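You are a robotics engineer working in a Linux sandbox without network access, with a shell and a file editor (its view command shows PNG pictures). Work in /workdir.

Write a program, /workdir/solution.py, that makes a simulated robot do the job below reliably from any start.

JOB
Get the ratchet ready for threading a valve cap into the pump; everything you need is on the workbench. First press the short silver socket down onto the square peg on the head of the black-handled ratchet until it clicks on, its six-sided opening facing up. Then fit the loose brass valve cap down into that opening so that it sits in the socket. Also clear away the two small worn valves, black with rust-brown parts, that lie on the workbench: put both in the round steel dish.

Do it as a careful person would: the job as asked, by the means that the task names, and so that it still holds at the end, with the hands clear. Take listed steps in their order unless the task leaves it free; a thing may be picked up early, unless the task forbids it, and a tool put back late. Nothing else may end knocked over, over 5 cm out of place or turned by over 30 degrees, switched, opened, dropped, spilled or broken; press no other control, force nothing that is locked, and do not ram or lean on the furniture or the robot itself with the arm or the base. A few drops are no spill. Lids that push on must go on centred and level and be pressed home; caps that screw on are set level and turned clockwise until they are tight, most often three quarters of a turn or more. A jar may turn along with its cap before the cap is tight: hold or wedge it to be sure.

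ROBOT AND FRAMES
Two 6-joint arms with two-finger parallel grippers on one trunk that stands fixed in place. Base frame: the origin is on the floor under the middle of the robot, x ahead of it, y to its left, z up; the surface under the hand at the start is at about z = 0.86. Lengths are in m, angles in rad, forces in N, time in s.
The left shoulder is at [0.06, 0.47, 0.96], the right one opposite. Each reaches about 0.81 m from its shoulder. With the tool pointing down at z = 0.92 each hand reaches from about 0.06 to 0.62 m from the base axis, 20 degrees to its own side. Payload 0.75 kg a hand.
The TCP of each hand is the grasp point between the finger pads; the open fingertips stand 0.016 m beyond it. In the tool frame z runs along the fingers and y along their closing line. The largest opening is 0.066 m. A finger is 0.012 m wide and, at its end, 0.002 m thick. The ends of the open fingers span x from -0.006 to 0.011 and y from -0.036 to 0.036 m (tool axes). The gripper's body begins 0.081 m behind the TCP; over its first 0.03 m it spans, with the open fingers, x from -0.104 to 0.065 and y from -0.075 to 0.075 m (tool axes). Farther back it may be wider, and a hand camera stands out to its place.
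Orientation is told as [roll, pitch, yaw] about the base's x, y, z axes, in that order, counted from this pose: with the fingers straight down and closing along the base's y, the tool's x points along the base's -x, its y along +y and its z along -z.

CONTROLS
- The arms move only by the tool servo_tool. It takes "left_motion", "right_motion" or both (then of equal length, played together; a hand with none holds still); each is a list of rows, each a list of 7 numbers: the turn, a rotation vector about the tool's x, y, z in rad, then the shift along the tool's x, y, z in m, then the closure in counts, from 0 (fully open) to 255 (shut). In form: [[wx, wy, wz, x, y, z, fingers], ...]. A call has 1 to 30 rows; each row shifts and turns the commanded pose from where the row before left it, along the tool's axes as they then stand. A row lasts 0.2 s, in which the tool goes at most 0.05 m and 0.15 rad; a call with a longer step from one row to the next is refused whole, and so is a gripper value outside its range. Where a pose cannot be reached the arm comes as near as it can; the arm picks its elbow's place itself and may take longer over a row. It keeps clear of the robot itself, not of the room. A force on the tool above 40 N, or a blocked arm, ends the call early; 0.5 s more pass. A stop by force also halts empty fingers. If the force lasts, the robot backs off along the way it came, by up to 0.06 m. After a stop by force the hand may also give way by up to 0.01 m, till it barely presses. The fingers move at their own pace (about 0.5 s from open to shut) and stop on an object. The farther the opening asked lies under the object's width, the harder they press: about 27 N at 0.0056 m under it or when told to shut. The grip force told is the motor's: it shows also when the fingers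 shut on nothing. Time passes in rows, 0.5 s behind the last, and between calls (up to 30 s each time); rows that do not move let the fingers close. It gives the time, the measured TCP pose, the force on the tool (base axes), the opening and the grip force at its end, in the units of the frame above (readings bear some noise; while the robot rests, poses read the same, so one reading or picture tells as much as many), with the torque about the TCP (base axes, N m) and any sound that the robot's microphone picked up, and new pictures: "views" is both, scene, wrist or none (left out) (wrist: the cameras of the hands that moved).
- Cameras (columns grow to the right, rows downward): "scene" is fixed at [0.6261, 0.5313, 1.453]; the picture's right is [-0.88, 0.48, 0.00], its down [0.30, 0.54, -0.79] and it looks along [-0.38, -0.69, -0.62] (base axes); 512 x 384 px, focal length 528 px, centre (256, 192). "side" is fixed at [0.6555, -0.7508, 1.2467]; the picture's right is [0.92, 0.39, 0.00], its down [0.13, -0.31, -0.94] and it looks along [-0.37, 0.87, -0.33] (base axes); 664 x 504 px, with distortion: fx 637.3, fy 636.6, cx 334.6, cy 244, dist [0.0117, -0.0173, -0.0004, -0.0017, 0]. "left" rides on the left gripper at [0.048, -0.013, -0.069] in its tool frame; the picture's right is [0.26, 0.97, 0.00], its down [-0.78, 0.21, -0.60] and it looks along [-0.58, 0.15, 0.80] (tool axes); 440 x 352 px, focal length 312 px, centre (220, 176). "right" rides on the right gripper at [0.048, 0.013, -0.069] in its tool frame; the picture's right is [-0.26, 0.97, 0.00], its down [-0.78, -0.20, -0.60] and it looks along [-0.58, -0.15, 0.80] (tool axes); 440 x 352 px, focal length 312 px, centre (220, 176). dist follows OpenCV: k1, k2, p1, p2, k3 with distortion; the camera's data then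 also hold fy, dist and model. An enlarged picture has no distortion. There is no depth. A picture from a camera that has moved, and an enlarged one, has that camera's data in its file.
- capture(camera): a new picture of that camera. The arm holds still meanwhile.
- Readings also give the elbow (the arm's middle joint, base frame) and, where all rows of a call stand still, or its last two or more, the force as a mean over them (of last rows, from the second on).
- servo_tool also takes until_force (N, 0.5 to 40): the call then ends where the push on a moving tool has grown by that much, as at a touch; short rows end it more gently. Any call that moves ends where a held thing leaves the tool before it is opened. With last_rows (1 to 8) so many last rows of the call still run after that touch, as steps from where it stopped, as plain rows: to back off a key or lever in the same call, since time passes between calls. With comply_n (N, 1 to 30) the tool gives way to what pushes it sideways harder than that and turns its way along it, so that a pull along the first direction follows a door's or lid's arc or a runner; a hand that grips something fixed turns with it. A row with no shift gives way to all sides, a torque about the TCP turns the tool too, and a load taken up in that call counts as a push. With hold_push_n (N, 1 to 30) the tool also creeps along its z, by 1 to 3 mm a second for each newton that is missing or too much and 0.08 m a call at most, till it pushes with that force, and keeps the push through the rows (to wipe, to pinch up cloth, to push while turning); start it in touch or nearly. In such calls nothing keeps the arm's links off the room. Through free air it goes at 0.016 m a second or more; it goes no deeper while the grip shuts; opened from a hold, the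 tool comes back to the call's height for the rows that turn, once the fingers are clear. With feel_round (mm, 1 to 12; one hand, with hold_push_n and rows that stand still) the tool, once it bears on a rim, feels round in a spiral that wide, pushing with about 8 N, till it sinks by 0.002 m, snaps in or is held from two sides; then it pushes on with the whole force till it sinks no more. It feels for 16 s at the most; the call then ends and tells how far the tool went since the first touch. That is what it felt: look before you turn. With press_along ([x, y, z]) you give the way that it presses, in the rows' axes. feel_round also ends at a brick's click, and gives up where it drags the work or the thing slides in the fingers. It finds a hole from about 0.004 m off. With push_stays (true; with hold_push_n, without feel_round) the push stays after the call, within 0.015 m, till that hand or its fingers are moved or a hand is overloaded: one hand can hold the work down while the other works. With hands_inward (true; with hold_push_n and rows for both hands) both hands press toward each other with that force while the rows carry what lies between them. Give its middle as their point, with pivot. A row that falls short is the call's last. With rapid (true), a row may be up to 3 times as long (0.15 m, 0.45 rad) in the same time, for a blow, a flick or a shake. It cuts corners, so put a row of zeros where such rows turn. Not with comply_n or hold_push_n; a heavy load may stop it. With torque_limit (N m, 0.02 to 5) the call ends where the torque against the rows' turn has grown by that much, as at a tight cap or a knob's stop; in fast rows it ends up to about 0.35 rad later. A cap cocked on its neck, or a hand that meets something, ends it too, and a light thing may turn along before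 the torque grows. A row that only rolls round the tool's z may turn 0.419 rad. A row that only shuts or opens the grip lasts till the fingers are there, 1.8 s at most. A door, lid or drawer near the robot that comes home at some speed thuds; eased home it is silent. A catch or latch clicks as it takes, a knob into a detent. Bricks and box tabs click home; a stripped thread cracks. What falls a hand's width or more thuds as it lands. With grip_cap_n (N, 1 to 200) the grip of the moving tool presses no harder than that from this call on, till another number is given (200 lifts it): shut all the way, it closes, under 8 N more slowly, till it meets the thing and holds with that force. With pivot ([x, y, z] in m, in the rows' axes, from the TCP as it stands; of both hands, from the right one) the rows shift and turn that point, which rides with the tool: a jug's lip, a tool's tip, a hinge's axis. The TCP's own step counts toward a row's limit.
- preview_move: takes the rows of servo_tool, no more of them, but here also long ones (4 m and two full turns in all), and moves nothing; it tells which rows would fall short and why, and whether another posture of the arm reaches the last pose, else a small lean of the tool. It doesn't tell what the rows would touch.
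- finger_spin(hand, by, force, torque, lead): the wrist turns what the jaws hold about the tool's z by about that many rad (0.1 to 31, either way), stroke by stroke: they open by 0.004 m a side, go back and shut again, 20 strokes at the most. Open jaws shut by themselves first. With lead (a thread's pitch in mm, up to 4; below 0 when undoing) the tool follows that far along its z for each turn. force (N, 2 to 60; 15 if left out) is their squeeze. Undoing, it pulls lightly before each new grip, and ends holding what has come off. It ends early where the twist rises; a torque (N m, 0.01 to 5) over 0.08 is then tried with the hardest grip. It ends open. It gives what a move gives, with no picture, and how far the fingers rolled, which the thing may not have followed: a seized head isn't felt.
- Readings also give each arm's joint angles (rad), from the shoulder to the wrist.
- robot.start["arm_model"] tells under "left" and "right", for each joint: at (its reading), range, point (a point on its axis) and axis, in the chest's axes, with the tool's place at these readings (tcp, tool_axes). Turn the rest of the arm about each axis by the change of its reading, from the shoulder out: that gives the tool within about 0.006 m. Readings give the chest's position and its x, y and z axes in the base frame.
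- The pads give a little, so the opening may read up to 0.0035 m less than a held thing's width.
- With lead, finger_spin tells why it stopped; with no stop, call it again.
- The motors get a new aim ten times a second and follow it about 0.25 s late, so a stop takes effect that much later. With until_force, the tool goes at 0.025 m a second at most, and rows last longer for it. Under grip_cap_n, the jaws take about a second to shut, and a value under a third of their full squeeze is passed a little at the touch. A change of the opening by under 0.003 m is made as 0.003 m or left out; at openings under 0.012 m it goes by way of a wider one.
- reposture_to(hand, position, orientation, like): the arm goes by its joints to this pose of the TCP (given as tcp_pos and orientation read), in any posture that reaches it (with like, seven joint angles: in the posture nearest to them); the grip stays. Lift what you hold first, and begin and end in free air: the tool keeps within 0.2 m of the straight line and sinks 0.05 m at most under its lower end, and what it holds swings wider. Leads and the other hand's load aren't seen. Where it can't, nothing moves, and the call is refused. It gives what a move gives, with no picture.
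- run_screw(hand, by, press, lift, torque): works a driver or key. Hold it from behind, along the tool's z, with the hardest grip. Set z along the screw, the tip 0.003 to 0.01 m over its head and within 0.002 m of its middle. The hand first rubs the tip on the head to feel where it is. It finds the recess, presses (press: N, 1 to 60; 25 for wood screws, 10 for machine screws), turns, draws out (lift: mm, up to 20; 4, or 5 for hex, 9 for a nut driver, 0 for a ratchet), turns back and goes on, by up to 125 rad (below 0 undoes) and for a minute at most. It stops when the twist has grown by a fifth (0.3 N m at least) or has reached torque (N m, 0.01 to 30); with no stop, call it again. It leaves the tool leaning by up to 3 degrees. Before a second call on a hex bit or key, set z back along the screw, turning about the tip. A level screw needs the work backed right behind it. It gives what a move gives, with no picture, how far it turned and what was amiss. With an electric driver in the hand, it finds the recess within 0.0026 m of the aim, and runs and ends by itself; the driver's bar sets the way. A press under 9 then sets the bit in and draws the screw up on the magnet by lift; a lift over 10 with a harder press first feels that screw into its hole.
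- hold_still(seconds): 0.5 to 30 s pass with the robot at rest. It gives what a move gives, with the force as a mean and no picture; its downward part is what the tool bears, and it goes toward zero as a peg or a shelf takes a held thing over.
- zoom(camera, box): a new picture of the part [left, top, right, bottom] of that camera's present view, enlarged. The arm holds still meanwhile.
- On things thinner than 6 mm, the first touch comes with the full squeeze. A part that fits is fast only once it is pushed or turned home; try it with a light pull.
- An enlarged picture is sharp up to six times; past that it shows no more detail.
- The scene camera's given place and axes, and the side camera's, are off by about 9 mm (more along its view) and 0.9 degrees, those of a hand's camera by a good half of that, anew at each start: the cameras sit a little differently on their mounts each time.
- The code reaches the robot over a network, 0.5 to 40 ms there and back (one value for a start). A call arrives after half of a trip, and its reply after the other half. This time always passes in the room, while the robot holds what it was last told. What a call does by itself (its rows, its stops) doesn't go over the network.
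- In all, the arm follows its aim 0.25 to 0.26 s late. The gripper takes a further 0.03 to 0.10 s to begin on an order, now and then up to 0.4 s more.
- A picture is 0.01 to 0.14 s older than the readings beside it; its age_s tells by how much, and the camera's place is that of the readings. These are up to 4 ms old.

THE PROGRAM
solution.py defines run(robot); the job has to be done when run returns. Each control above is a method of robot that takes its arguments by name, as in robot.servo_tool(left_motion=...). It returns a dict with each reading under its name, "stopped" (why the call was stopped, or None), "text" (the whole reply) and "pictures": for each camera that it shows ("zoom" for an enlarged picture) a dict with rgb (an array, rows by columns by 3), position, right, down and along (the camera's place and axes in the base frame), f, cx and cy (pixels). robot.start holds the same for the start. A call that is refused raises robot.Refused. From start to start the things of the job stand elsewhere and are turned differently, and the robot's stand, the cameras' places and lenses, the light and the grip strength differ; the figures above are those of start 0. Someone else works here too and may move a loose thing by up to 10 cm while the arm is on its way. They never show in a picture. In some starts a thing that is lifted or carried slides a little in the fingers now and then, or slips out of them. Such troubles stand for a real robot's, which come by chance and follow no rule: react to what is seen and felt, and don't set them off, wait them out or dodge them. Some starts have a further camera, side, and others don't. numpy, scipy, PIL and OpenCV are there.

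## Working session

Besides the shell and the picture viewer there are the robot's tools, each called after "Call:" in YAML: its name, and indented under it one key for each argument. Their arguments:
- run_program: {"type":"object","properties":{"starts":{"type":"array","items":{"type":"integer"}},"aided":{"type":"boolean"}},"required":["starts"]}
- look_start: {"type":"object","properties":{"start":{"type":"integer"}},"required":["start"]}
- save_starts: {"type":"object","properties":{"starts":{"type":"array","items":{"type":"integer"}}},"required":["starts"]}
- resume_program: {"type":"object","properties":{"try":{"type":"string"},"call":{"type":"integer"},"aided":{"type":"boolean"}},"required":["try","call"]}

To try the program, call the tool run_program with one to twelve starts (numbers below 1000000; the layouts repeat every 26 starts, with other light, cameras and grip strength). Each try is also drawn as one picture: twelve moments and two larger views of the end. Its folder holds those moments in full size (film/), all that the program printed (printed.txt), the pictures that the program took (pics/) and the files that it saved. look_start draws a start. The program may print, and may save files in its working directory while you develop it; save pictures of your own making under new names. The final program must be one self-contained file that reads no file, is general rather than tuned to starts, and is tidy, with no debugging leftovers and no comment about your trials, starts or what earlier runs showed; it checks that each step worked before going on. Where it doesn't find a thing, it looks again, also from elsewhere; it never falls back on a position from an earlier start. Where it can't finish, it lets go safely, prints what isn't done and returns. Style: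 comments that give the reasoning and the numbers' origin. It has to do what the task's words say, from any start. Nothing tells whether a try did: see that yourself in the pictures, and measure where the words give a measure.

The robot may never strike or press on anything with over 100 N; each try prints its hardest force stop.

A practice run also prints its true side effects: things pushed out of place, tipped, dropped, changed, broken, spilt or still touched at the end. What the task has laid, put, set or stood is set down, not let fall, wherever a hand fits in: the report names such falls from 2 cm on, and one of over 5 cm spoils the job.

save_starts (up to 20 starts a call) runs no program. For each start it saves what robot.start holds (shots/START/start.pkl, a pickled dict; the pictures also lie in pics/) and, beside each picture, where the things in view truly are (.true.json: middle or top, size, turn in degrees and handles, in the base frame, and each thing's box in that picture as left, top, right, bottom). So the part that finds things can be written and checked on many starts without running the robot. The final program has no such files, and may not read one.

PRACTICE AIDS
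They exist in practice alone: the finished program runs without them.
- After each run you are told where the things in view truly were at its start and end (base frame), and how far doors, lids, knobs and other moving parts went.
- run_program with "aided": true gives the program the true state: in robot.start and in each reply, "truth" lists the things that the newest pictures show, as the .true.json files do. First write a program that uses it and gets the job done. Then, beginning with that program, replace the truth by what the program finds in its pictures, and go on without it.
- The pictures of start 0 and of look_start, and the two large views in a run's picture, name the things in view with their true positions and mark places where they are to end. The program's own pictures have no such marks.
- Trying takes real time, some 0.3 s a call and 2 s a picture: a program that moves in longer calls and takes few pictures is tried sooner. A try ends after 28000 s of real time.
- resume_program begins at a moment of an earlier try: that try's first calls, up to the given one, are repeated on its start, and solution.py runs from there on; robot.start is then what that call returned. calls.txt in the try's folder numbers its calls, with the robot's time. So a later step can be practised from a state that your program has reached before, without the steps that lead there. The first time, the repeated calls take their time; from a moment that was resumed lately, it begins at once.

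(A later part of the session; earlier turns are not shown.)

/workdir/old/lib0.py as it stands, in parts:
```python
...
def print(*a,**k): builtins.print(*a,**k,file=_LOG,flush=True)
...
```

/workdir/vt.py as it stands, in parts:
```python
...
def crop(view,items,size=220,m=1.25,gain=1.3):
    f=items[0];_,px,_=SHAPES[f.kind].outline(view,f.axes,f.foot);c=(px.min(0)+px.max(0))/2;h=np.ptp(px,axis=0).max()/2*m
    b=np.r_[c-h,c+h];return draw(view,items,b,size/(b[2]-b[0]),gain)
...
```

View /workdir/runs/075_start225/film.png

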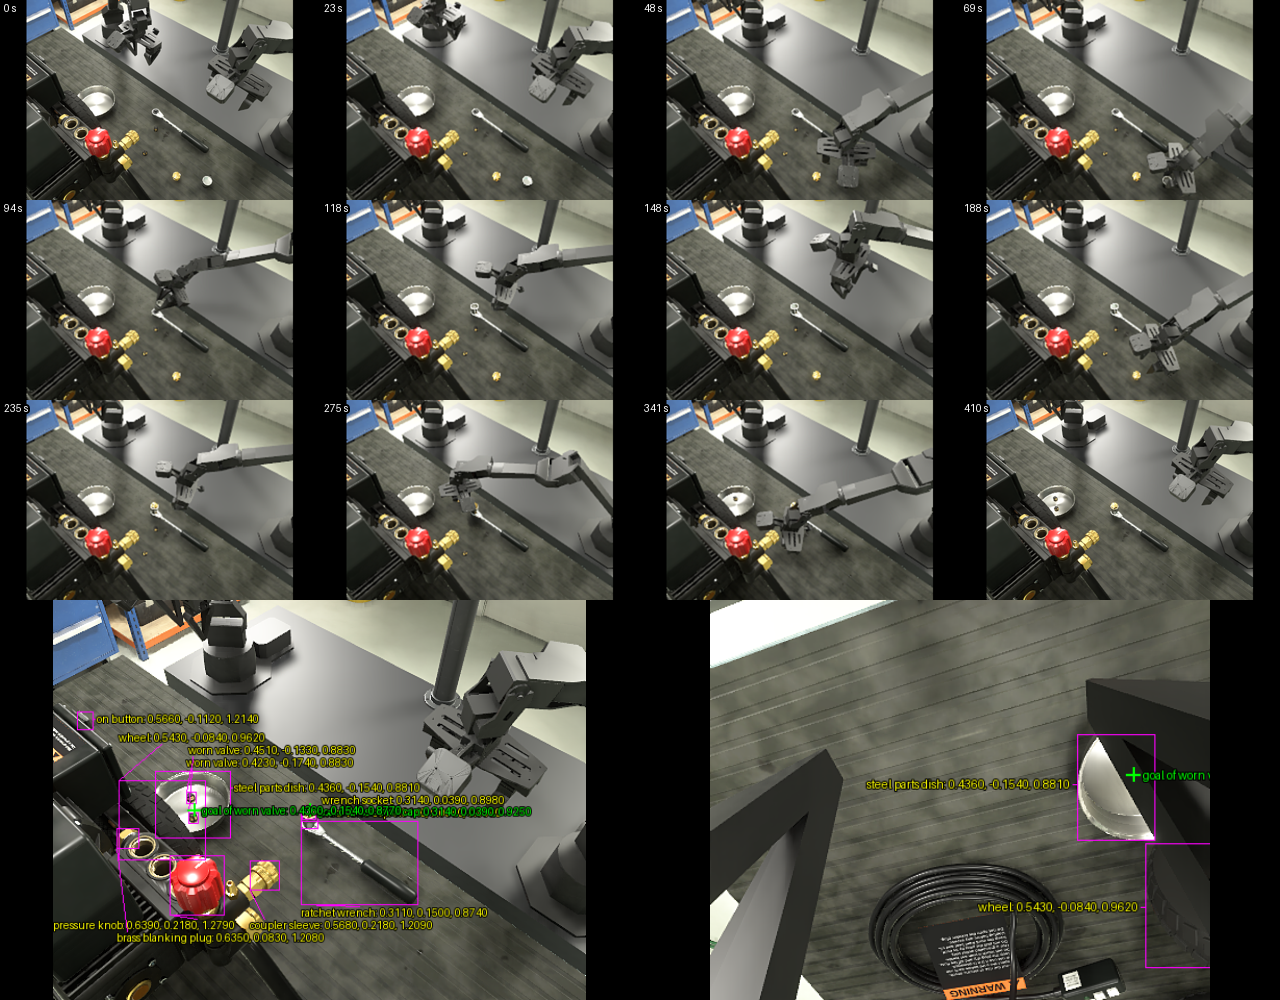

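```bash
cd /workdir && sed -n 800,1250p solution.py
```

```text
    if mounted:
        shape.marking(0.0155, -0.002).body(0.0164, -0.0135, -0.004, rims=[0])
    else:
        shape.tone(0.0144, 0.032, CHROME, 85).tone(0.01, 0.018, CHROME, 85).tone(0.0095, 0, CHROME, 85)
    shape.body(0.0122, 0, 0.007, rims=[0]).body(0.0122, 0.007, 0.012, flare=0.0028).body(0.015, 0.012, 0.027)
    shape.body(0.015, 0.030, 0.032, flare=-0.0006, rims=[1]).cores.pop()    # this core would hide the opening
    if not opening:
        return shape
    shape.marking(0.0136, 0.032, 6, spacing=0.001)
    shape.marking(0.0122, 0, face=-UP, spacing=0.003).marking(0.0068, 0, 4, face=-UP)
    for corner in np.arange(6) * np.pi / 3:         # the walls of the opening, as far down as they are always seen
        top, beside = 0.0131 * heading(np.array([corner, corner + np.pi / 3])) + 0.031 * UP
        shape.line(top - 0.004 * UP, top, -heading(corner), UP, shape.BOTH, spacing=0.001)
        shape.line(top, beside, -heading(corner + np.pi / 6), UP, shape.BOTH)
    return shape


def cap_shape(head_only=False):
    shape = Shape().body(0.0127, 0.0171, 0.0241, 6).marking(0.0112, 0.025).marking(0.0051, 0.025)
    shape.body(0.0121, 0.0159, 0.0171, rims=[0]).tone(0.0105, 0.02, BRASS, 80)    # the top may glare white
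    if not head_only:
        shape.body(0.0063, 0, 0.007, rims=[0]).body(0.0099, 0.007, 0.0143, rims=[0])
        shape.marking(0.0063, 0, face=-UP)
    for flat in (np.arange(6) + 0.5) * np.pi / 3:   # the chamfer draws an arch along the top of each flat
        for corner in (flat - np.pi / 6, flat + np.pi / 6):
            shape.line(0.0127 * heading(corner) + 0.0241 * UP, 0.011 * heading(flat) + 0.025 * UP,
                       heading(flat), UP + 0.7 * heading(flat), spacing=0.001)
    return shape


def valve_shape():
    shape = Shape().body(0.0075, 0, 0.0032, rims=[0]).body(0.0081, 0.0032, 0.0075, rims=[0])
    shape.marking(0.0048, 0.018).marking(0.0017, 0.018).marking(0.0042, 0, face=-UP).tone(0.005, 0.004, BRASS, 85)
    for rib in np.arange(4) * np.pi / 2:
        out = heading(rib)
        for side in (heading(rib - np.pi / 2), heading(rib + np.pi / 2)):
            low, knee, top = (radius * out + 0.00135 * side + z * UP
                              for radius, z in ((0.0077, 0.0075), (0.0077, 0.0145), (0.0048, 0.0175)))
            shape.line(low, knee, out, out + side / 2, spacing=0.001)
            shape.line(knee, top, out + 0.6 * UP, out + 0.6 * UP, spacing=0.001)
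    return shape


def peg_shape(in_view=0.8):
    """The square peg and the dark disc it stands on."""
    lower, upper = (Shape.corners(0.00627, z, 4) for z in (SEAT, PEG_TOP))
    shape = Shape(in_view).marking(0.01175, SEAT)
    # A valve has much the same outline, but no chrome round it: that is 0.7 or more lighter than the disc.
    shape.tone(0.0135, SEAT, (0, 0, 1.5)).tone(0.009, SEAT, (0, 0, -1.5))
    for k in range(4):
        face, before = heading((k + 1) * np.pi / 2), heading(k * np.pi / 2)
        shape.line(lower[k], upper[k], face, before, spacing=0.001)
        shape.line(upper[k], upper[k + 1], face, UP, spacing=0.0007)
        shape.line(lower[k], lower[k + 1], face, face, spacing=0.002)
    return shape


def dish_shape(close=False):
    """The rim; from close above, where only a third of it shows past the fingers, the floor's edge as well."""
    shape = Shape(0.3 if close else 0.8).marking(DISH_RADIUS, DISH_HEIGHT, spacing=0.004)
    return shape.marking(0.063, DISH_FLOOR, spacing=0.004) if close else shape


def fingers_shape(opening):
    """The edges of both fingers that the hand's camera sees, those of the three-cornered hole in each among them."""
    shape = Shape()
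    for side in (-1, 1):
        at = partial(finger_point, opening, side)
        edges = [(at(0, -0.8), at(0, 0.8), 0.0008), (at(0.001, -1), at(0.035, -1), 0.002),
                 (at(0.01, 1), at(0.028, 1), 0.002), (at(0.001, 1, True), at(0.018, 1, True), 0.0015)]
        for slope in (0.195, -0.351):
            start, end = (np.r_[slope * back - 0.0011, at(0.0178 + back, 0)[1:]] for back in (0.001, 0.016))
            edges.append((start, end, 0.0012))
        for start, end, spacing in edges:
            shape.line(start, end, -UP, -UP, spacing=spacing)
    return shape


SHAPES = {"socket": socket_shape(), "cap": cap_shape(), "valve": valve_shape(),
          "peg": peg_shape(), "dish": dish_shape()}
MOUNTED, MOUNTED_OUTSIDE = socket_shape(mounted=True), socket_shape(mounted=True, opening=False)
CAP_HEAD, DISH_CLOSE = cap_shape(head_only=True), dish_shape(close=True)
HALF_HIDDEN = {"peg": peg_shape(0.4), "socket": socket_shape(mounted=True, in_view=0.4)}
# The hub of the washer's wheel is a white disc in a black tyre.
HUB = Shape(0.6).marking(HUB_RADIUS, 0, spacing=0.004).tone(0.06, 0, (0, 0, 0.8)).tone(0.08, 0, (0, 0, -0.8))
# The least score of a fit that is believed. Glare always wipes out some edges, so even a true fit stays under 0.8.
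SURE = {"socket": 0.38, "cap": 0.42, "valve": 0.5, "peg": 0.48, "dish": 0.34, "washer": 0.5, "ratchet": 0.15}

# How far a fit may stray, along and about the base's axes. The hand's camera is up to 6 degrees off its reading.
STANDING = [0.02, 0.02, 0.005, 0.05, 0.05, 0.3]
TIPPED = [0.02, 0.02, 0.005, 0.2, 0.2, 0.3]
IN_HAND = [0.004, 0.004, 0.004, 0.15, 0.15, 0.15]
TRIM = [0.002, 0.002, 0.002, 0.01, 0.01, 0.01]
HEIGHTS = (-0.007, 0.0, 0.007)      # guesses that, with the slack of a fit, cover HEIGHT_DOUBT


def locate(view, near, radius, any_yaw=False, shape=None):
    """Measure a thing anew whose place is known to within the radius."""
    period = KINDS[near.kind].period if near.kind in KINDS else np.pi / 2
    plane, shifts, ray = UP, np.outer(HEIGHTS, UP), near.middle - view.eye
    # In a flat view the height tells little of the distance, and a valve's fine edges also fit at 5 % off it.
    flat = near.kind in KINDS and -ray[2] < 0.5 * np.linalg.norm(ray)
    if flat or (near.kind == "valve" and radius < 0.01):
        plane, shifts = view.axes[2], np.outer(np.arange(-3, 4) * 0.04, ray)
    spins = (0, 0.25, -0.25, 0.5) if any_yaw or not near.upright else (0,)     # a fallen part's spin seldom shows
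    guesses = [replace(near, foot=near.foot + shift, axes=near.axes @ turn(part * period * UP))
               for part in spins for shift in shifts]
    fit = search(view, shape or SHAPES[near.kind], guesses, radius, STANDING if near.tilt < 0.15 else TIPPED, plane)
    return fit


def confirmed(fit):
    """The fit of a thing that has to be there for the work to go on."""
    if fit.score < SURE[fit.kind]:
        raise Setback(f"the {fit.kind} is not where it was")
    return fit


def identify(view, kind, place):
    """Measure a loose part near the place, which may be standing, lying on its side or upside down."""
    spins = [turn(part * KINDS[kind].period * UP) for part in (0, 0.25, 0.5, 0.75)]
    rests = [(spins, HEIGHTS, STANDING, 0.04),      # standing is by far the likeliest, so it gets a head start
             ([turn([np.pi, 0, 0]) @ spin for spin in spins], HEIGHTS, STANDING, 0.0)]
    rests += [([turn(yaw * UP) @ turn([0, tilt, 0]) @ spin for yaw in YAWS for spin in spins[::2]], (0.0,), TIPPED, 0.0)
              for tilt in KINDS[kind].lying]
    fits = []
    for poses, lifts, slack, head_start in rests:
        guesses = [Thing(kind, place, axes).resting(place + lift * UP) for axes in poses for lift in lifts]
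        fit = search(view, SHAPES[kind], guesses, 0.018, slack)
        detail = len(SHAPES[kind].outline(view, fit.axes, fit.foot)[0])     # a sparse outline fits by chance more often
        fits.append(((fit.score + head_start) * detail ** 0.25, fit))
    return max(fits, key=lambda entry: entry[0])[1]


def locate_washer(view):
    """The pressure washer at the back of the bench, by the hub of the wheel that it turns toward the robot."""
    facing, level = turn([0, -np.pi / 2, 0]), BENCH + WHEEL_RADIUS
    guesses = [Thing("washer", np.array([0.56, y, level + lift]), facing)
               for y in np.arange(-0.3, 0.31, 0.15) for lift in (-0.02, 0, 0.02)]
    hub = search(view, HUB, guesses, 0.08, [0.03, 0.03, 0.03, 0.1, 0.1, 0.1])
    # The hub's size gives its distance well; its known height and facing take the camera's error out of the direction.
    ray, drop = turn(np.cross(hub.axis, facing[:, 2])) @ (hub.foot - view.eye), view.eye[2] - level
    return replace(hub, foot=view.eye + np.sqrt(max(0.0, ray @ ray - drop ** 2)) * heading(bearing(ray)) - drop * UP)


def read_head(hand, foot):
    """What is on the ratchet's head: the bare peg, the socket and the cap in that, each None where it is not seen."""
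    peg = hand.sight(Thing("peg", foot), 0.04, any_yaw=True)
    bare = peg.score > SURE["peg"]
    if bare and span(peg.foot, foot) < 0.03:    # farther off, it may be a valve beside the head
        return peg, None, None
    socket = hand.sight(Thing("socket", foot + SEAT * UP), 0.04, shape=MOUNTED_OUTSIDE)
    if socket.score < SURE["socket"] or (bare and span(peg.foot, foot) < span(socket.foot, foot)):
        return peg if bare else None, None, None
    rim = socket.at(KINDS["socket"].height)
    if not CAP_HEAD.likeness(hand.view, socket.axes, rim - SOCKET_DEPTH * socket.axis)[0]:
        return None, locate(hand.view, socket, 0.004, any_yaw=True, shape=MOUNTED), None
    view = hand.close_up(replace(socket, foot=socket.at(0.015)), 0.008)

    def cap_at(depth, tilt):
        guesses = [Thing("cap", rim - depth * socket.axis, turn(tilt * heading(way)) @ socket.axes @ turn(yaw * UP))
                   for way in YAWS[::4] for yaw in YAWS[:4]]
        return search(view, CAP_HEAD, guesses, 0.004 + 0.01 * tilt, [0.002, 0.002, 0.002, 0.07, 0.07, 0.3])

    cap = cap_at(SOCKET_DEPTH - 0.001, 0.05)
    if cap.score < SURE["cap"]:     # it may be cocked, caught on the rim or lying across it
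        cap = likeliest([cap, cap_at(0.012, 0.3), cap_at(0.007, 0.15), cap_at(0.007, 0.5), identify(view, "cap", rim)])
    return None, socket, cap


def stage_of(socket, cap):
    """How far the work on the ratchet is. A cap caught on the socket's rim by its shoulder is only 7 mm deep."""
    if not (socket and cap):
        return "socket on" if socket else "bare"
    depth = (socket.at(KINDS["socket"].height) - cap.foot) @ socket.axis
    return "cap in" if depth > 0.012 and angle_between(cap.axis, socket.axis) < 0.25 else "cap caught"


def engraving_votes(view, socket):
    """For each of the socket's six flats, how much this view speaks for the size being engraved over it.

    The engraving is 78 degrees wide and 19 to 23 mm up, and is centred over a side of the square hole. It may be
    lighter or darker than the chrome, so it is told by its fine strokes, which the chrome above and below it lacks.
    """
    around, heights = np.radians(np.arange(0, 360, 1.5)), np.arange(0.014, 0.0271, 0.0005)
    outward = heading(around) @ socket.axes.T
    points = socket.foot + heights[:, None, None] * socket.axis + 0.015 * outward
    sight = view.eye - points[-1]
    seen = ((sight * outward).sum(1) > 0.25 * np.linalg.norm(sight, axis=1)) & view.shows(view.pixels(points)).all(0)
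    level = np.log(sample(view.rgb, view.pixels(points)).mean(2) + 10)
    fine, coarse = (cv2.GaussianBlur(level, (0, 0), width, sigmaY=1) for width in (0.8, 2.5))
    strokes = cv2.blur(np.abs(fine - coarse), (9, 1))
    below, band, above = (strokes[(heights > low) & (heights < high)].mean(0)
                          for low, high in ((0, 0.0172), (0.0192, 0.0233), (0.0252, 1)))
    votes = (band / (np.maximum(below, above) + 0.002) - 1).clip(0, 1) - 0.15
    return np.array([votes[seen & (np.abs(nearest(around - flat, 0, 2 * np.pi)) < 0.65)].sum()
                     for flat in (np.arange(6) + 0.5) * np.pi / 3])


def valves_in(view, dish):
    """The valves in the dish: dark spots on its shiny floor, with a hint of brass that the glare has left them."""
    floor = np.mgrid[-70:71, -70:71, 0:1].reshape(3, 141, 141).T / 1000 + dish.at(DISH_FLOOR)   # a millimetre grid
    pixels = view.pixels(floor + KINDS["valve"].glint * UP)
    red, _, blue = cv2.split(sample(view.tone_map, pixels))
    darkness = cv2.morphologyEx(blue, cv2.MORPH_BLACKHAT, cv2.getStructuringElement(cv2.MORPH_ELLIPSE, (29, 29)))
    inside = view.shows(pixels) & (np.linalg.norm(floor - dish.at(DISH_FLOOR), axis=2) < 0.058)
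    dark = cv2.morphologyEx(((darkness > 0.4) & inside).astype(np.uint8), cv2.MORPH_CLOSE, np.ones((7, 7), np.uint8))
    count, labels = cv2.connectedComponents(cv2.morphologyEx(dark, cv2.MORPH_OPEN, np.ones((5, 5), np.uint8)))
    spots = [labels == label for label in range(1, count)]
    yellow = red - blue - np.median((red - blue)[inside])
    # A valve covers 200 square millimetres or more, and its brass is 0.3 or more redder than the floor.
    return [Thing("valve", floor[spot].mean(0))
            for spot in spots if spot.sum() > 100 and np.percentile(yellow[spot], 90) > 0.15]


# ---------------------------------------------------------------- spotting things by colour

class Chart:
    """A view redrawn as seen from straight above, sorted into brass, bright steel and black against the grey mat."""

    CELL = 0.002
    AREA = np.array([[0.24, -0.45], [0.62, 0.45]])     # from the bench's front edge to as far as the arms reach
    MARGIN = 0.03
    LEVEL = BENCH + 0.018

    def __init__(self, view):
        self.view = view
        xs, ys = (np.arange(low - self.MARGIN, high + self.MARGIN, self.CELL) for low, high in self.AREA.T)
        self.places = np.dstack([*np.meshgrid(xs, ys, indexing="ij"), np.full((len(xs), len(ys)), self.LEVEL)])
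        pixels, rays = view.pixels(self.places), self.places - view.eye
        steep = -rays[..., 2] > 0.4 * np.linalg.norm(rays, axis=-1)     # a flatter view smears things too much
        self.known = view.shows(pixels) & steep & (view.depth(self.places) > 0.02)
        flat = self.places[..., :2]
        self.inside = self.known & np.all((flat > self.AREA[0]) & (flat < self.AREA[1]), axis=-1)
        level = sample(view.tone_map, pixels)       # taken once more relative to the mat, now without the surroundings
        mat = np.median(level[self.inside], axis=0) if self.inside.any() else 0
        red, green, blue = np.moveaxis(level - mat, -1, 0)
        yellow = ((red - blue - 0.15) / 0.25).clip(0, 1) * ((green - blue - 0.8 * (red - green)) / 0.05).clip(0, 1)
        self.brass = yellow * self.known
        self.warmth = self.brass * (red - green)    # brass is about 0.12 redder than it is green, yellow plastic 0.02
        self.bright = ((blue - 0.35) / 0.35).clip(0, 1) * (1 - yellow) * self.known
        self.black = ((-0.2 - blue) / 0.3).clip(0, 1) * (1 - yellow) * self.known

    def mean(self, feature, outer, inner=0.0):
        """The mean of a feature over a disc or ring round each cell."""
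        cells = np.arange(-int(outer / self.CELL), int(outer / self.CELL) + 1) * self.CELL
        radius = np.hypot(*np.meshgrid(cells, cells))
        ring = ((radius <= outer) & (radius >= inner)).astype(np.float32)
        return cv2.filter2D(feature.astype(np.float32), -1, ring / ring.sum(), borderType=cv2.BORDER_CONSTANT)

    def peaks(self, score, apart, least):
        """The cells where a score is highest within the given distance."""
        score = cv2.GaussianBlur(score.astype(np.float32), (0, 0), 1.5)
        size = 2 * int(apart / self.CELL) + 1
        highest = cv2.dilate(score, cv2.getStructuringElement(cv2.MORPH_ELLIPSE, (size, size)))
        return [tuple(cell) for cell in np.argwhere((score >= highest) & (score > least) & self.inside)]

    def lead(self, kind, cell, height, score, yaw=0.0):
        """A thing standing on the bench, such that its part at this height shows at the cell."""
        ray = self.places[cell] - self.view.eye
        place = self.view.eye + ray * (BENCH + height - self.view.eye[2]) / ray[2]
        return Thing(kind, np.r_[place[:2], BENCH], turn(yaw * UP), float(score))

    def ratchets(self):
        """The likeliest place for a bright head and shank with a black handle behind and bare mat on both sides."""
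        shank, handle = np.arange(0.04, 0.125, 0.02), np.arange(0.145, 0.22, 0.018)
        pad = int(RATCHET_LENGTH / self.CELL) + 2
        # Half of the handle is gloss, so half black counts in full.
        bright, black, bare = (np.pad(cv2.GaussianBlur(feature.astype(np.float32), (0, 0), 1), pad)
                               for feature in (self.bright, 0.4 + 1.2 * self.black, self.known - self.bright))
        parts = [(bright, 1, [(-0.011, 0), (0, -0.01), (0, 0.01), (0.02, -0.007), (0.02, 0.007)]),
                 (bare, 1, 0.028 * heading(np.radians(np.arange(90, 271, 30)))[:, :2]),
                 (bright, 3, [(along, 0) for along in shank]),
                 (bare, 3, [(along, across) for along in shank[1:] for across in (-0.016, 0.016)]),
                 (black, 1, [(along, across) for along in handle for across in (-0.005, 0.005)])]
        cells = np.argwhere(self.inside & (self.mean(self.bright, 0.014) > 0.4))
        leads = []
        for yaw in np.radians(np.arange(0, 360, 3)) if len(cells) else ():
            score = 1.0
            for feature, power, probes in parts:
                steps = np.round(np.array(probes) @ turn(yaw * UP)[:2, :2].T / self.CELL).astype(int) + pad
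                score *= np.mean([feature[tuple((cells + step).T)] for step in steps], axis=0).clip(0, 1) ** power
            leads.append(self.lead("ratchet", tuple(cells[score.argmax()]), 0.02, score.max(), yaw))
        return [likeliest(leads)] if leads else []

    def dishes(self):
        """Wide bright patches, scored by how well the dish's rim fits them."""
        score = self.mean(self.bright, 0.07) - self.mean(self.bright, 0.1, 0.088)
        return [locate(self.view, self.lead("dish", cell, 0.028, 0), 0.03) for cell in self.peaks(score, 0.05, 0.3)]

    def parts(self, fixtures):
        """Likely sockets, caps and valves, apart from the glare of the ratchet and the dish."""
        clear = np.ones(self.known.shape, bool)
        for thing in fixtures:
            clear &= self.outside(thing)
        bright = self.bright * clear
        brass, lit = self.mean(self.brass, 0.012), self.mean(np.maximum(self.brass, bright), 0.012)
        whole, black, warmth = self.mean(self.known, 0.018), self.mean(self.black, 0.012), self.mean(self.warmth, 0.012)
        leads = []
        for cell in self.peaks(self.mean(self.brass, 0.008) * (0.5 + lit), 0.016, 0.03):
            hue = np.clip((warmth[cell] / brass[cell] - 0.03) / 0.04, 0, 1)
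            if lit[cell] > 0.5:
                score = hue * lit[cell] * min(1, 3 * brass[cell])
                leads.append(self.lead("cap", cell, KINDS["cap"].glint, score))
            elif whole[cell] > 0.9:     # a sliver of the cap at the edge of the view would pass for a valve
                score = hue * min(1, 4 * brass[cell] + black[cell])
                leads.append(self.lead("valve", cell, KINDS["valve"].glint, score))
        patches = cv2.morphologyEx((bright > 0.4).astype(np.uint8), cv2.MORPH_CLOSE, np.ones((3, 3), np.uint8))
        for patch in cv2.findContours(patches, cv2.RETR_EXTERNAL, cv2.CHAIN_APPROX_SIMPLE)[0]:
            (column, row), sides, _ = cv2.minAreaRect(patch)
            cell = round(row), round(column)
            if 0.014 < min(sides) * self.CELL and max(sides) * self.CELL < 0.052 and self.inside[cell]:
                fill = min(1, cv2.contourArea(patch) * self.CELL ** 2 / (np.pi * 0.013 ** 2))
                score = fill * whole[cell] ** 4 - 3 * brass[cell]
                leads.append(self.lead("socket", cell, KINDS["socket"].glint, score))
        return [lead for lead in leads if lead.score > 0.1]

    def outside(self, thing):
        """The cells that do not show the ratchet or the dish."""
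        shown = np.zeros(self.known.shape, bool)
        for height in (0.005, 0.02, 0.032) if thing.kind == "ratchet" else (0.0, 0.02, DISH_HEIGHT):
            rays = self.places - self.view.eye
            points = (self.view.eye + rays * (BENCH + height - self.view.eye[2]) / rays[..., 2:]).reshape(-1, 3)
            off_centre = np.hypot(*(points - thing.foot)[:, :2].T)
            gap = thing.extent(points)[0] if thing.kind == "ratchet" else off_centre - DISH_RADIUS
            shown |= gap.reshape(shown.shape) < 0.002
        return ~shown


# ---------------------------------------------------------------- hands

class Hand(Arm):
    """An arm with its camera and what it holds."""

    DETAIL = 3000       # pixels to the metre at which outlines are fitted

    def __init__(self, robot, name):
        super().__init__(robot, name)
        self.camera = None          # a picture with its camera's place in the tool frame
        self.fingers_seen = None    # the fingers' pose in the tool frame, going by that place
        self.view = None            # the last close-up
        self.held = None            # in the tool frame

    def picture(self, box=None):
        """A picture is older than the pose that comes with it, so the soft arm is first left to come to rest."""
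        if not self.at_rest:
            self.read(self.call(self.robot.hold_still, seconds=0.5))
            self.at_rest = True
        control = partial(self.robot.zoom, box=box) if box else self.robot.capture
        reply = self.call(control, camera=self.name)
        return reply["pictures"]["zoom" if box else self.name]

    def calibrate(self, pictures):
        """Find how the camera sits on its mount, from where it sees the open fingers.

        The pictures, the last of them from the present pose, are averaged: the fingers stay and the rest fades.
        """
        last = pictures[-1]
        self.camera = {**last, **{name: last[name] @ self.axes for name in ("right", "down", "along")},
                       "position": (last["position"] - self.tcp) @ self.axes,
                       "rgb": np.exp(np.mean([np.log(picture["rgb"] + 10.0) for picture in pictures], axis=0)) - 10}
        view = View(self.camera)
        guesses = [Thing("fingers", view.axes[2] * depth) for depth in np.arange(-0.018, 0.02, 0.003)]
        fit = search(view, fingers_shape(self.opening), guesses, 0.016, [0.02] * 3 + [0.008] * 3, view.axes[2])
        if self.fingers_seen is None or fit.score > self.fingers_seen.score:
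            self.fingers_seen = fit

    def view_of(self, picture, tcp, axes, focal=np.inf, masks_load=True):
        """The view of a picture taken at this pose, with the camera placed so as to see the fingers where they are."""
        rotation = axes @ self.fingers_seen.axes.T @ axes.T
        view = View(picture, rotation, tcp - rotation @ (tcp + axes @ self.fingers_seen.foot), focal)
        for side in (-1, 1):
            view.block(finger_points(self.opening, side, 0.052) @ axes.T + tcp)
        if self.held and masks_load:
            view.block(self.held.moved(axes, tcp).hull())
        return view

    def outlook(self):
        """What a picture would take in, in the tool frame."""
        return self.view_of(self.camera, np.zeros(3), np.eye(3))

    def look(self):
        return self.view_of(self.picture(), self.tcp, self.axes)

    def close_up(self, thing, doubt, masks_load=True):
        """An enlarged view of a thing whose place is in so much doubt: that is sharper, and glares less."""
        outlook, middle = self.outlook(), (thing.middle - self.tcp) @ self.axes
        size, depth = np.array(outlook.blocked.shape[::-1]), max(outlook.depth(middle), 0.05)
        half = size / 2 * min(1, 2 * (0.024 + doubt) * outlook.focal / depth / size[1])    # no part is over 48 mm wide
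        centre = np.clip(outlook.pixels(middle), half, size - half)
        picture = self.picture(np.r_[centre - half, centre + half].round(2).clip(0, [*size, *size]).tolist())
        self.view = self.view_of(picture, self.tcp, self.axes, self.DETAIL * depth, masks_load)
        return self.view

    def sight(self, near, doubt, any_yaw=False, shape=None):
        """Measure a thing: first find it, then have it fill the picture, so that the exposure suits its glare."""
        if doubt > 0.006:
            near = locate(self.close_up(near, doubt), near, doubt, any_yaw, shape)
            if near.score < 0.15:
                return near
        return locate(self.close_up(near, 0.003), near, 0.006, any_yaw, shape)

    def measure_load(self):
        """Fit the load near its last pose; unless that is plainly right, wherever it may have slid; then close in."""
        if self.held.kind == "valve":       # too little of a valve shows between the fingers
            return
        # Degrees about the tool's x, about the fingers' closing line and about the load's own axis; mm along the view.
        narrow = [-6, 0, 6], [-10, 0, 10], [0], [-4, 0, 4]
        wide = [-12, 0, 12], range(-90, 91, 15), [-20, 0, 20], [-4, 4]
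        hold, fit = self.tcp + self.axes @ HOLD, replace(self.load, score=0.0)
        for spread, doubt in (narrow, 0.003), (wide, 0.018), (narrow, 0.003), (narrow, 0.003):
            view, guesses = self.close_up(fit, doubt, masks_load=False), []
            for roll, pitch, spin, depth in product(*spread):
                rotation = turn(self.axes @ np.radians([roll, pitch, 0])) @ turn(np.radians(spin) * fit.axis)
                guesses.append(fit.moved(rotation, hold - rotation @ hold + depth / 1000 * view.axes[2]))
            stay = refine(view, SHAPES[fit.kind], fit, fit, TRIM)
            other = search(view, SHAPES[fit.kind], guesses, max(doubt, 0.008), IN_HAND, view.axes[2])
            fit = other if other.score > stay.score + 0.03 else stay
            if fit.score > 0.5 and spread is narrow:
                break
        self.load = fit if fit.score > SURE[fit.kind] else replace(self.load, score=0.0)

    @property
    def load(self):
        """What the hand holds, in the base frame."""
        return self.held.moved(self.axes, self.tcp)

    @load.setter
    def load(self, thing):
        self.held = thing.seen_from(self.tcp, self.axes)

    def release(self):
        self.ease()
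        opening, self.held = self.held.breadth() + RELEASE, None
        self.fingers(opening)


# ---------------------------------------------------------------- looking round the bench

class Bench:
    """What is known of the things on the bench, and the moves and looks that keep it up to date."""

    # Posts (x, y to the hand's own side, inward yaw) from which the two hands together see the whole bench.
    # A hand waits at the last one, out of the other's way.
    POSTS = [(0.32, 0.20, 1.4), (0.27, 0.12, 0.0), (0.27, 0.29, 0.0)]
    EYE = np.array([0.048, 0.0, -0.069])    # the camera's place in the tool frame
    GAZE = np.array([-0.05, 0.0, 0.095])    # a spot in the tool frame that shows between the open fingers, 0.19 m away

    def __init__(self, robot):
        self.hands = [Hand(robot, "left"), Hand(robot, "right")]
        self.ratchet = self.dish = self.washer = None
```

```bash
cd /workdir && head -3 runs/075_start225/calls.txt | cut -c1-200; grep -il 'thud\|stopped\|left the tool' runs/07[345]_start*/calls.txt; awk '{print}' runs/075_start225/calls.txt | sed -n '118,175p' | cut -c1-130; ls runs/075_start225/pics | sed -n '25,60p' | tr '\n' ' '; cmp solution.py runs/075_start225/solution.py && echo same
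```

```text
1 2.6 s servo_tool
2 5.5 s servo_tool
3 6.5 s hold_still
118 128.9 s servo_tool
119 129.9 s hold_still
120 130.0 s zoom
121 130.0 s zoom
122 131.8 s servo_tool
123 133.1 s servo_tool
124 134.4 s servo_tool
125 135.4 s hold_still
126 135.4 s zoom
127 136.8 s servo_tool
128 137.7 s servo_tool
129 139.8 s servo_tool
130 140.5 s servo_tool
131 141.6 s servo_tool
132 145.9 s servo_tool
133 147.9 s servo_tool
134 148.9 s hold_still
135 148.9 s capture
136 152.4 s servo_tool
137 153.4 s hold_still
138 153.4 s capture
139 155.4 s servo_tool
140 156.4 s hold_still
141 156.4 s capture
142 157.6 s servo_tool
143 160.8 s servo_tool
144 161.8 s hold_still
145 161.8 s capture
146 165.5 s servo_tool
147 166.5 s hold_still
148 166.5 s capture
149 168.5 s servo_tool
150 169.5 s hold_still
151 169.5 s capture
152 172.5 s servo_tool
153 175.0 s servo_tool
154 176.0 s hold_still
155 176.0 s zoom
156 176.3 s zoom
157 176.4 s zoom
158 181.0 s servo_tool
159 182.0 s hold_still
160 182.0 s capture
161 182.1 s zoom
162 182.6 s zoom
163 183.9 s servo_tool
164 187.8 s servo_tool
165 188.7 s servo_tool
166 189.7 s hold_still
167 189.7 s zoom
168 189.8 s zoom
169 191.8 s servo_tool
170 193.1 s servo_tool
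171 194.4 s servo_tool
172 195.4 s hold_still
173 195.4 s zoom
174 196.8 s servo_tool
175 197.7 s servo_tool
031_left.json 031_left.png 032_zoom.json 032_zoom.png 033_zoom.json 033_zoom.png 038_zoom.json 038_zoom.png 039_zoom.json 039_zoom.png 044_zoom.json 044_zoom.png 045_zoom.json 045_zoom.png 051_zoom.json 051_zoom.png 052_zoom.json 052_zoom.png 055_zoom.json 055_zoom.png 056_zoom.json 056_zoom.png 061_zoom.json 061_zoom.png 067_zoom.json 067_zoom.png 072_zoom.json 072_zoom.png 073_zoom.json 073_zoom.png 074_zoom.json 074_zoom.png 078_zoom.json 078_zoom.png 079_zoom.json 079_zoom.png same
```

```bash
cd /workdir && sed -n 1250,1425p solution.py
```

```text
        self.ratchet = self.dish = self.washer = None
        self.peg = self.socket = self.cap = None    # the bare peg, the socket on it and the cap on that, if seen so
        self.stored = []                            # the valves in the dish
        self.leads = []                             # what may be loose parts
        self.looks = []                             # where leads have been looked at, and from where
        self.surveys = 0

    def things(self, *but):
        known = [self.ratchet, self.dish, self.washer, self.socket, self.cap, *self.stored,
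                 *(lead for lead in self.leads if lead.score > 0.3)]
        return [thing for thing in known if thing and thing not in but]

    def move(self, hand, tcp, axes):
        """Go to a pose. A load is carried low, and round what is tall: if it slips out, it does not fall far."""
        outline = np.vstack([hand_points(hand.opening), *([hand.held.hull()] if hand.held else [])])
        margin, step = (0.01, 0.025) if hand.held else (0.025, 0.04)
        edge = min(0.28, hand.tcp[0], tcp[0]) - 0.001       # nothing is carried out over the bench's edge
        choices = []
        for bow in (0, 0.06, -0.06):
            route = hand.route(tcp, axes, step, bow * heading(bearing(tcp - hand.tcp) + np.pi / 2))
            points = np.vstack([outline @ turned.T + at * [1, 1, 0] for at, turned in route])
            tops = np.full(len(points), BENCH + PEG_TOP)        # clears any loose part, seen or not
            for thing in self.things(self.washer):
                aside, top = thing.extent(points)
                tops[aside < margin + 0.01] = tops[aside < margin + 0.01].clip(top + 0.005)
            height = (tops - points[:, 2]).max() + margin
            scrape = max(0.0, 0.015 - self.washer.extent(points)[0].min()) if self.washer else 0.0
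            if not bow or all(at[0] > edge and hand.stretch(np.r_[at[:2], height], turned) < 0.572
                              for at, turned in route):
                cost = bool(hand.held) * max(height, hand.tcp[2], tcp[2]) + 0.1 * abs(bow) + 3 * scrape
                choices.append((cost, route, height))
        hand.travel(*min(choices, key=lambda choice: choice[0])[1:])

    def post(self, hand, x, y, yaw):
        tcp = np.array([x, -hand.mirror * y, BENCH + 0.27])
        if np.linalg.norm(hand.tcp - tcp) > 0.015:
            self.move(hand, tcp, hand_axes(hand.mirror * yaw, -0.1))
        if hand.closure:
            hand.fingers(FULL_OPENING)

    def park(self, but=None):
        for hand in self.hands:
            if hand is not but:
                self.post(hand, *self.POSTS[-1])

    def survey(self):
        """Look over the whole bench, each time from somewhat different places."""
        nudge = 0.035 * min(self.surveys, 1) * heading(2.4 * self.surveys)
        self.surveys += 1
        charts = []
        for hand in self.hands:
            self.park(but=hand)
            shots = []
            for post in self.POSTS:
                self.post(hand, *(post + nudge))
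                shots.append((hand.picture(), hand.tcp, hand.axes))
            hand.calibrate([picture for picture, _, _ in shots])
            charts += [Chart(hand.view_of(*shot)) for shot in shots]
        fixtures, self.leads = [], []
        for chart in charts:
            found = [thing for thing in chart.ratchets() + chart.dishes() if thing.score > SURE[thing.kind]]
            fixtures += found + [thing for thing in [locate_washer(chart.view)] if thing.score > SURE["washer"]]
            self.leads += chart.parts(found)
        # The washer stays where it is, and a close look tells the ratchet's place better than a survey does.
        fixtures += filter(None, [self.washer, self.ratchet])
        self.ratchet, self.washer = (likeliest(t for t in fixtures if t.kind == kind) for kind in ("ratchet", "washer"))
        self.dish = likeliest(t for t in fixtures if t.kind == "dish") or self.dish

    def hidden(self, place, tcp, axes):
        """Whether a known thing stands between a place and the camera of a hand at this pose."""
        sight = np.linspace(place + 0.005 * UP, tcp + axes @ self.EYE, 24)
        screens = (thing.extent(sight) for thing in self.things() if span(thing.foot, place) > 0.03)
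        return any(np.any((aside < 0.01) & (sight[:, 2] < top + 0.01)) for aside, top in screens)

    def inspect(self, place, earlier=(), distance=1.0, leans=(-0.1, 0.1, 0.3)):
        """Bring a hand's camera close to a place, with nothing in the way and on another side than the earlier eyes."""
        def cost(way):
            side = bearing(way.tcp + way.axes @ self.EYE - place)
            turns = [nearest(side - bearing(eye - place), 0, 2 * np.pi) for eye in earlier[-2:]]
            sameness = sum((max(0.0, 2.1 - abs(angle)) / 0.35) ** 2 for angle in turns)
            flatness = 8 * (lean_of(way.axes) > max(leans) + 0.01)
            return way.cost + sameness + flatness + 30 * self.hidden(place, way.tcp, way.axes)

        # Leaning by 0.5, a hand sees farther and stays well back from the place, but its view is too flat to be good.
        poses = [hand_axes(yaw, lean) for yaw in YAWS for lean in (*leans, 0.5)]
        ways = (way_at(hand, place + 0.02 * UP - distance * axes @ self.GAZE, axes, FULL_OPENING, self.things())
                for hand, axes in product(self.hands, poses))
        way = min(filter(None, ways), key=cost, default=None)
        if not way:
            raise Setback("a place cannot be looked at from close by")
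        self.park(but=way.hand)
        self.move(way.hand, way.tcp, way.axes)
        if way.hand.closure:
            way.hand.fingers(FULL_OPENING)
        return way.hand

    def notice(self, view, place):
        """Put what a close look shows at the place instead of the older leads there; farther out it counts for less."""
        seen = Chart(view).parts([thing for thing in (self.ratchet, self.dish) if thing])
        fresh = [lead if span(lead.foot, place) < 0.06 else replace(lead, score=lead.score / 2) for lead in seen]
        self.leads = [lead for lead in self.leads if span(lead.foot, place) > 0.03] + fresh
        return fresh

    def in_dish(self, thing):
        return self.dish is not None and span(thing.foot, self.dish.foot) < DISH_RADIUS - 0.005

    def is_loose(self, thing):
        on_ratchet = self.ratchet and thing.kind != "valve" and self.ratchet.extent(thing.middle[None])[0][0] < 0.004
        return not on_ratchet and not self.in_dish(thing)

    def find(self, kind):
        """Look closely at the leads, the likeliest first and twice at the most, until one proves to be a loose part."""
        first = len(self.looks)

        def eyes_on(lead, since=0):
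            return [eye for place, eye in self.looks[since:] if span(place, lead.foot) < 0.04]

        def promise(lead):      # from afar, a cap on its side and a valve can be taken for each other
            alike = {lead.kind, kind} == {"cap", "valve"}
            return lead.score * (1.0 if lead.kind == kind else 0.1 * alike)

        for _ in range(6):
            leads = [lead for lead in filter(self.is_loose, self.leads)
                     if promise(lead) and len(eyes_on(lead, first)) < 2]
            if not leads:
                break
            place = (lead := max(leads, key=promise)).foot
            hand = self.inspect(place, eyes_on(lead))
            view = hand.look()
            self.looks.append((place, view.eye))
            near = likeliest(lead for lead in self.notice(view, place)
                             if lead.kind == kind and self.is_loose(lead) and span(lead.foot, place) < 0.06)
            if not near:
                continue
            part = identify(hand.close_up(near, 0.015), kind, near.foot)
            part = hand.sight(part, 0.003, any_yaw=True)
            if part.score > SURE[kind] and self.is_loose(part):
                self.leads = [lead for lead in self.leads
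                              if span(lead.foot, part.middle) > (0.035 if lead.kind == kind else 0.02)]
                return part, hand.view
        raise Setback(f"no loose {kind} is to be seen")

    def examine_ratchet(self):
        """See what is on the ratchet's head. Anything but what was left there has to be seen from two sides."""
        if not self.ratchet:
            raise Setback("the ratchet is not to be seen")
        eyes, stages = [], [stage_of(self.socket, self.cap)]
        while len(eyes) < 4:
            hand = self.inspect(self.ratchet.foot + 0.015 * UP, eyes)
            peg, socket, cap = read_head(hand, self.ratchet.foot)
            eyes.append(hand.view.eye)
            if peg or socket:
                stages.append(stage_of(socket, cap))
                if stages[-1] in stages[:-1]:
                    self.ratchet = replace(self.ratchet, foot=np.r_[(peg or socket).foot[:2], BENCH], score=1.0)
                    self.peg, self.socket, self.cap = peg, socket, cap
                    return stages[-1]
        self.ratchet = replace(self.ratchet, score=0.0)
        raise Setback("the head of the ratchet cannot be made out")

    def examine_dish(self):
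        """Measure the dish and count the valves in it."""
        if not self.dish:
            raise Setback("the dish is not to be seen")
        view = self.inspect(self.dish.foot, distance=1.8, leans=(-0.1, 0.05)).look()    # steeply, past its wall
        self.dish = confirmed(locate(view, Thing("dish", np.r_[self.dish.foot[:2], BENCH]), 0.06))
        self.stored = valves_in(view, self.dish)


# ---------------------------------------------------------------- handling parts

class Handler(Bench):
    """Takes parts up and sets them down."""

    SPOTS = np.array([[x, y, BENCH] for x in np.arange(0.31, 0.48, 0.02) for y in np.arange(-0.32, 0.33, 0.02)])
```

```bash
cd /workdir && python3 - <<'E'
from PIL import Image
import glob,os
def row(run, ns):
    out=[]
    for n in ns:
        f=glob.glob(f'runs/{run}/pics/{n:03d}_*.png')
        if f: out.append(Image.open(f[0]).convert('RGB').resize((300,240)))
    return out
a=row('075_start225',[121,126,160,162])
fs=sorted(glob.glob('runs/073_start210/film/0[2345]*.png'))
b=[]
for f in fs:
    im=Image.open(f).convert('RGB'); w,h=im.size
    b.append(im.crop((int(w*.35),int(h*.35),int(w*.9),int(h*.9))).resize((300,240)))
m=Image.new('RGB',(1200,480))
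for i,im in enumerate(a): m.paste(im,(300*i,0))
for i,im in enumerate(b): m.paste(im,(300*i,240))
m.save('m.png')
E
cat runs/07[345]_start*/printed.txt | sort | uniq -c | cut -c1-150
```

```text
     26 Done: the socket has clicked on, the cap sits in it, and both valves are in the dish.
      1 Looking again: stopped in row 12 (left hand): the held thing left the tool; the commanded pose is now the measured one.
      1 Looking again: stopped in row 4 (left hand): the held thing left the tool; the commanded pose is now the measured one.
      1 Looking again: the cap has been moved.
      4 Looking again: the cap is not where it was.
      3 Looking again: the socket is not where it was.
```

View /workdir/m.png

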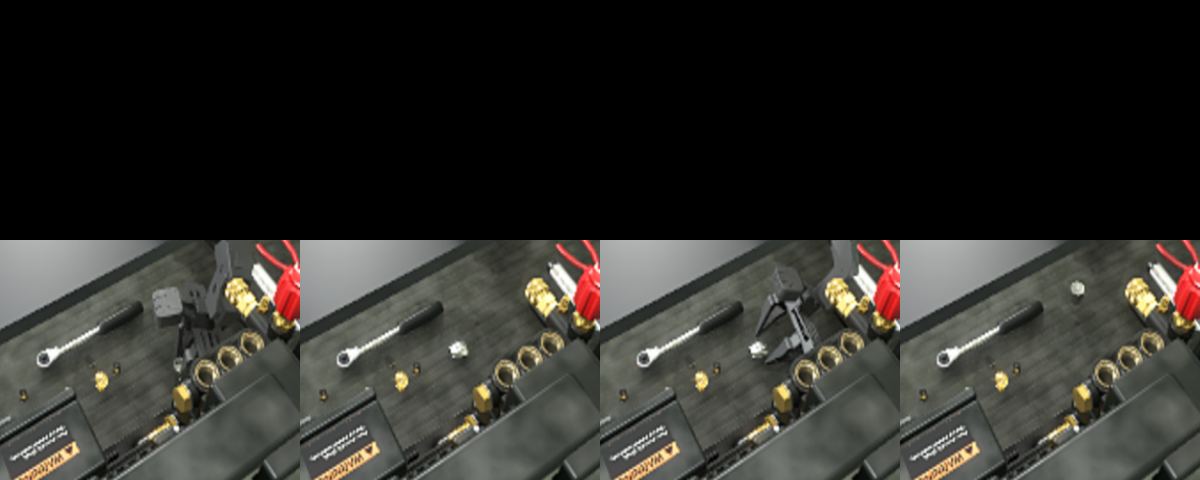

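```bash
cd /workdir && ls runs/075_start225/pics/*.png | xargs -n1 basename | tr '\n' ' '; python3 - <<'E'
from PIL import Image
import glob
fs=sorted(glob.glob('runs/075_start225/film/0[5678]*.png'))
print(fs)
m=Image.new('RGB',(1200,300))
for i,f in enumerate(fs):
    im=Image.open(f).convert('RGB'); w,h=im.size
    m.paste(im.crop((int(w*.42),int(h*.45),int(w*.8),int(h*.96))).resize((300,300)),(300*i,0))
m.save('m.png')
E
```

```text
000_left.png 000_right.png 000_scene.png 000_side.png 005_left.png 009_left.png 012_left.png 016_right.png 020_right.png 023_right.png 027_zoom.png 028_zoom.png 031_left.png 032_zoom.png 033_zoom.png 038_zoom.png 039_zoom.png 044_zoom.png 045_zoom.png 051_zoom.png 052_zoom.png 055_zoom.png 056_zoom.png 061_zoom.png 067_zoom.png 072_zoom.png 073_zoom.png 074_zoom.png 078_zoom.png 079_zoom.png 080_zoom.png 086_zoom.png 087_zoom.png 088_zoom.png 094_zoom.png 095_zoom.png 113_zoom.png 127_zoom.png 128_zoom.png 129_zoom.png 132_left.png 133_zoom.png 134_zoom.png 140_zoom.png 141_zoom.png 147_zoom.png 158_left.png 161_left.png 165_left.png 169_right.png 173_right.png 176_right.png 181_zoom.png 182_zoom.png 183_zoom.png 186_left.png 187_zoom.png 188_zoom.png 194_zoom.png 195_zoom.png 200_zoom.png 206_zoom.png 210_zoom.png 211_zoom.png 212_zoom.png 216_zoom.png 217_zoom.png 218_zoom.png 224_zoom.png 225_zoom.png 226_zoom.png 231_zoom.png 232_zoom.png 251_zoom.png 252_zoom.png 253_zoom.png 254_zoom.png 255_zoom.png 259_right.png 264_left.png 265_zoom.png 266_zoom.png 271_zoom.png 272_zoom.png 278_zoom.png 299_right.png 300_zoom.png 301_zoom.png 307_zoom.png 308_zoom.png 313_zoom.png 322_right.png 334_right.png 339_left.png 340_zoom.png 341_zoom.png 346_zoom.png 347_zoom.png 351_zoom.png 371_left.png 372_zoom.png 373_zoom.png 381_zoom.png 382_zoom.png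 385_zoom.png 386_zoom.png 390_zoom.png 399_right.png 413_right.png 417_zoom.png 418_zoom.png 419_zoom.png 420_zoom.png 421_zoom.png ['runs/075_start225/film/05_118s.png', 'runs/075_start225/film/06_148s.png', 'runs/075_start225/film/07_188s.png', 'runs/075_start225/film/08_235s.png']
```

View /workdir/m.png

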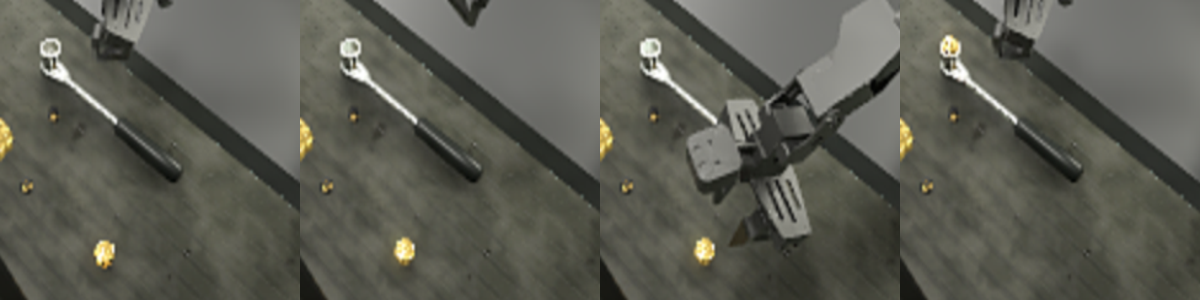

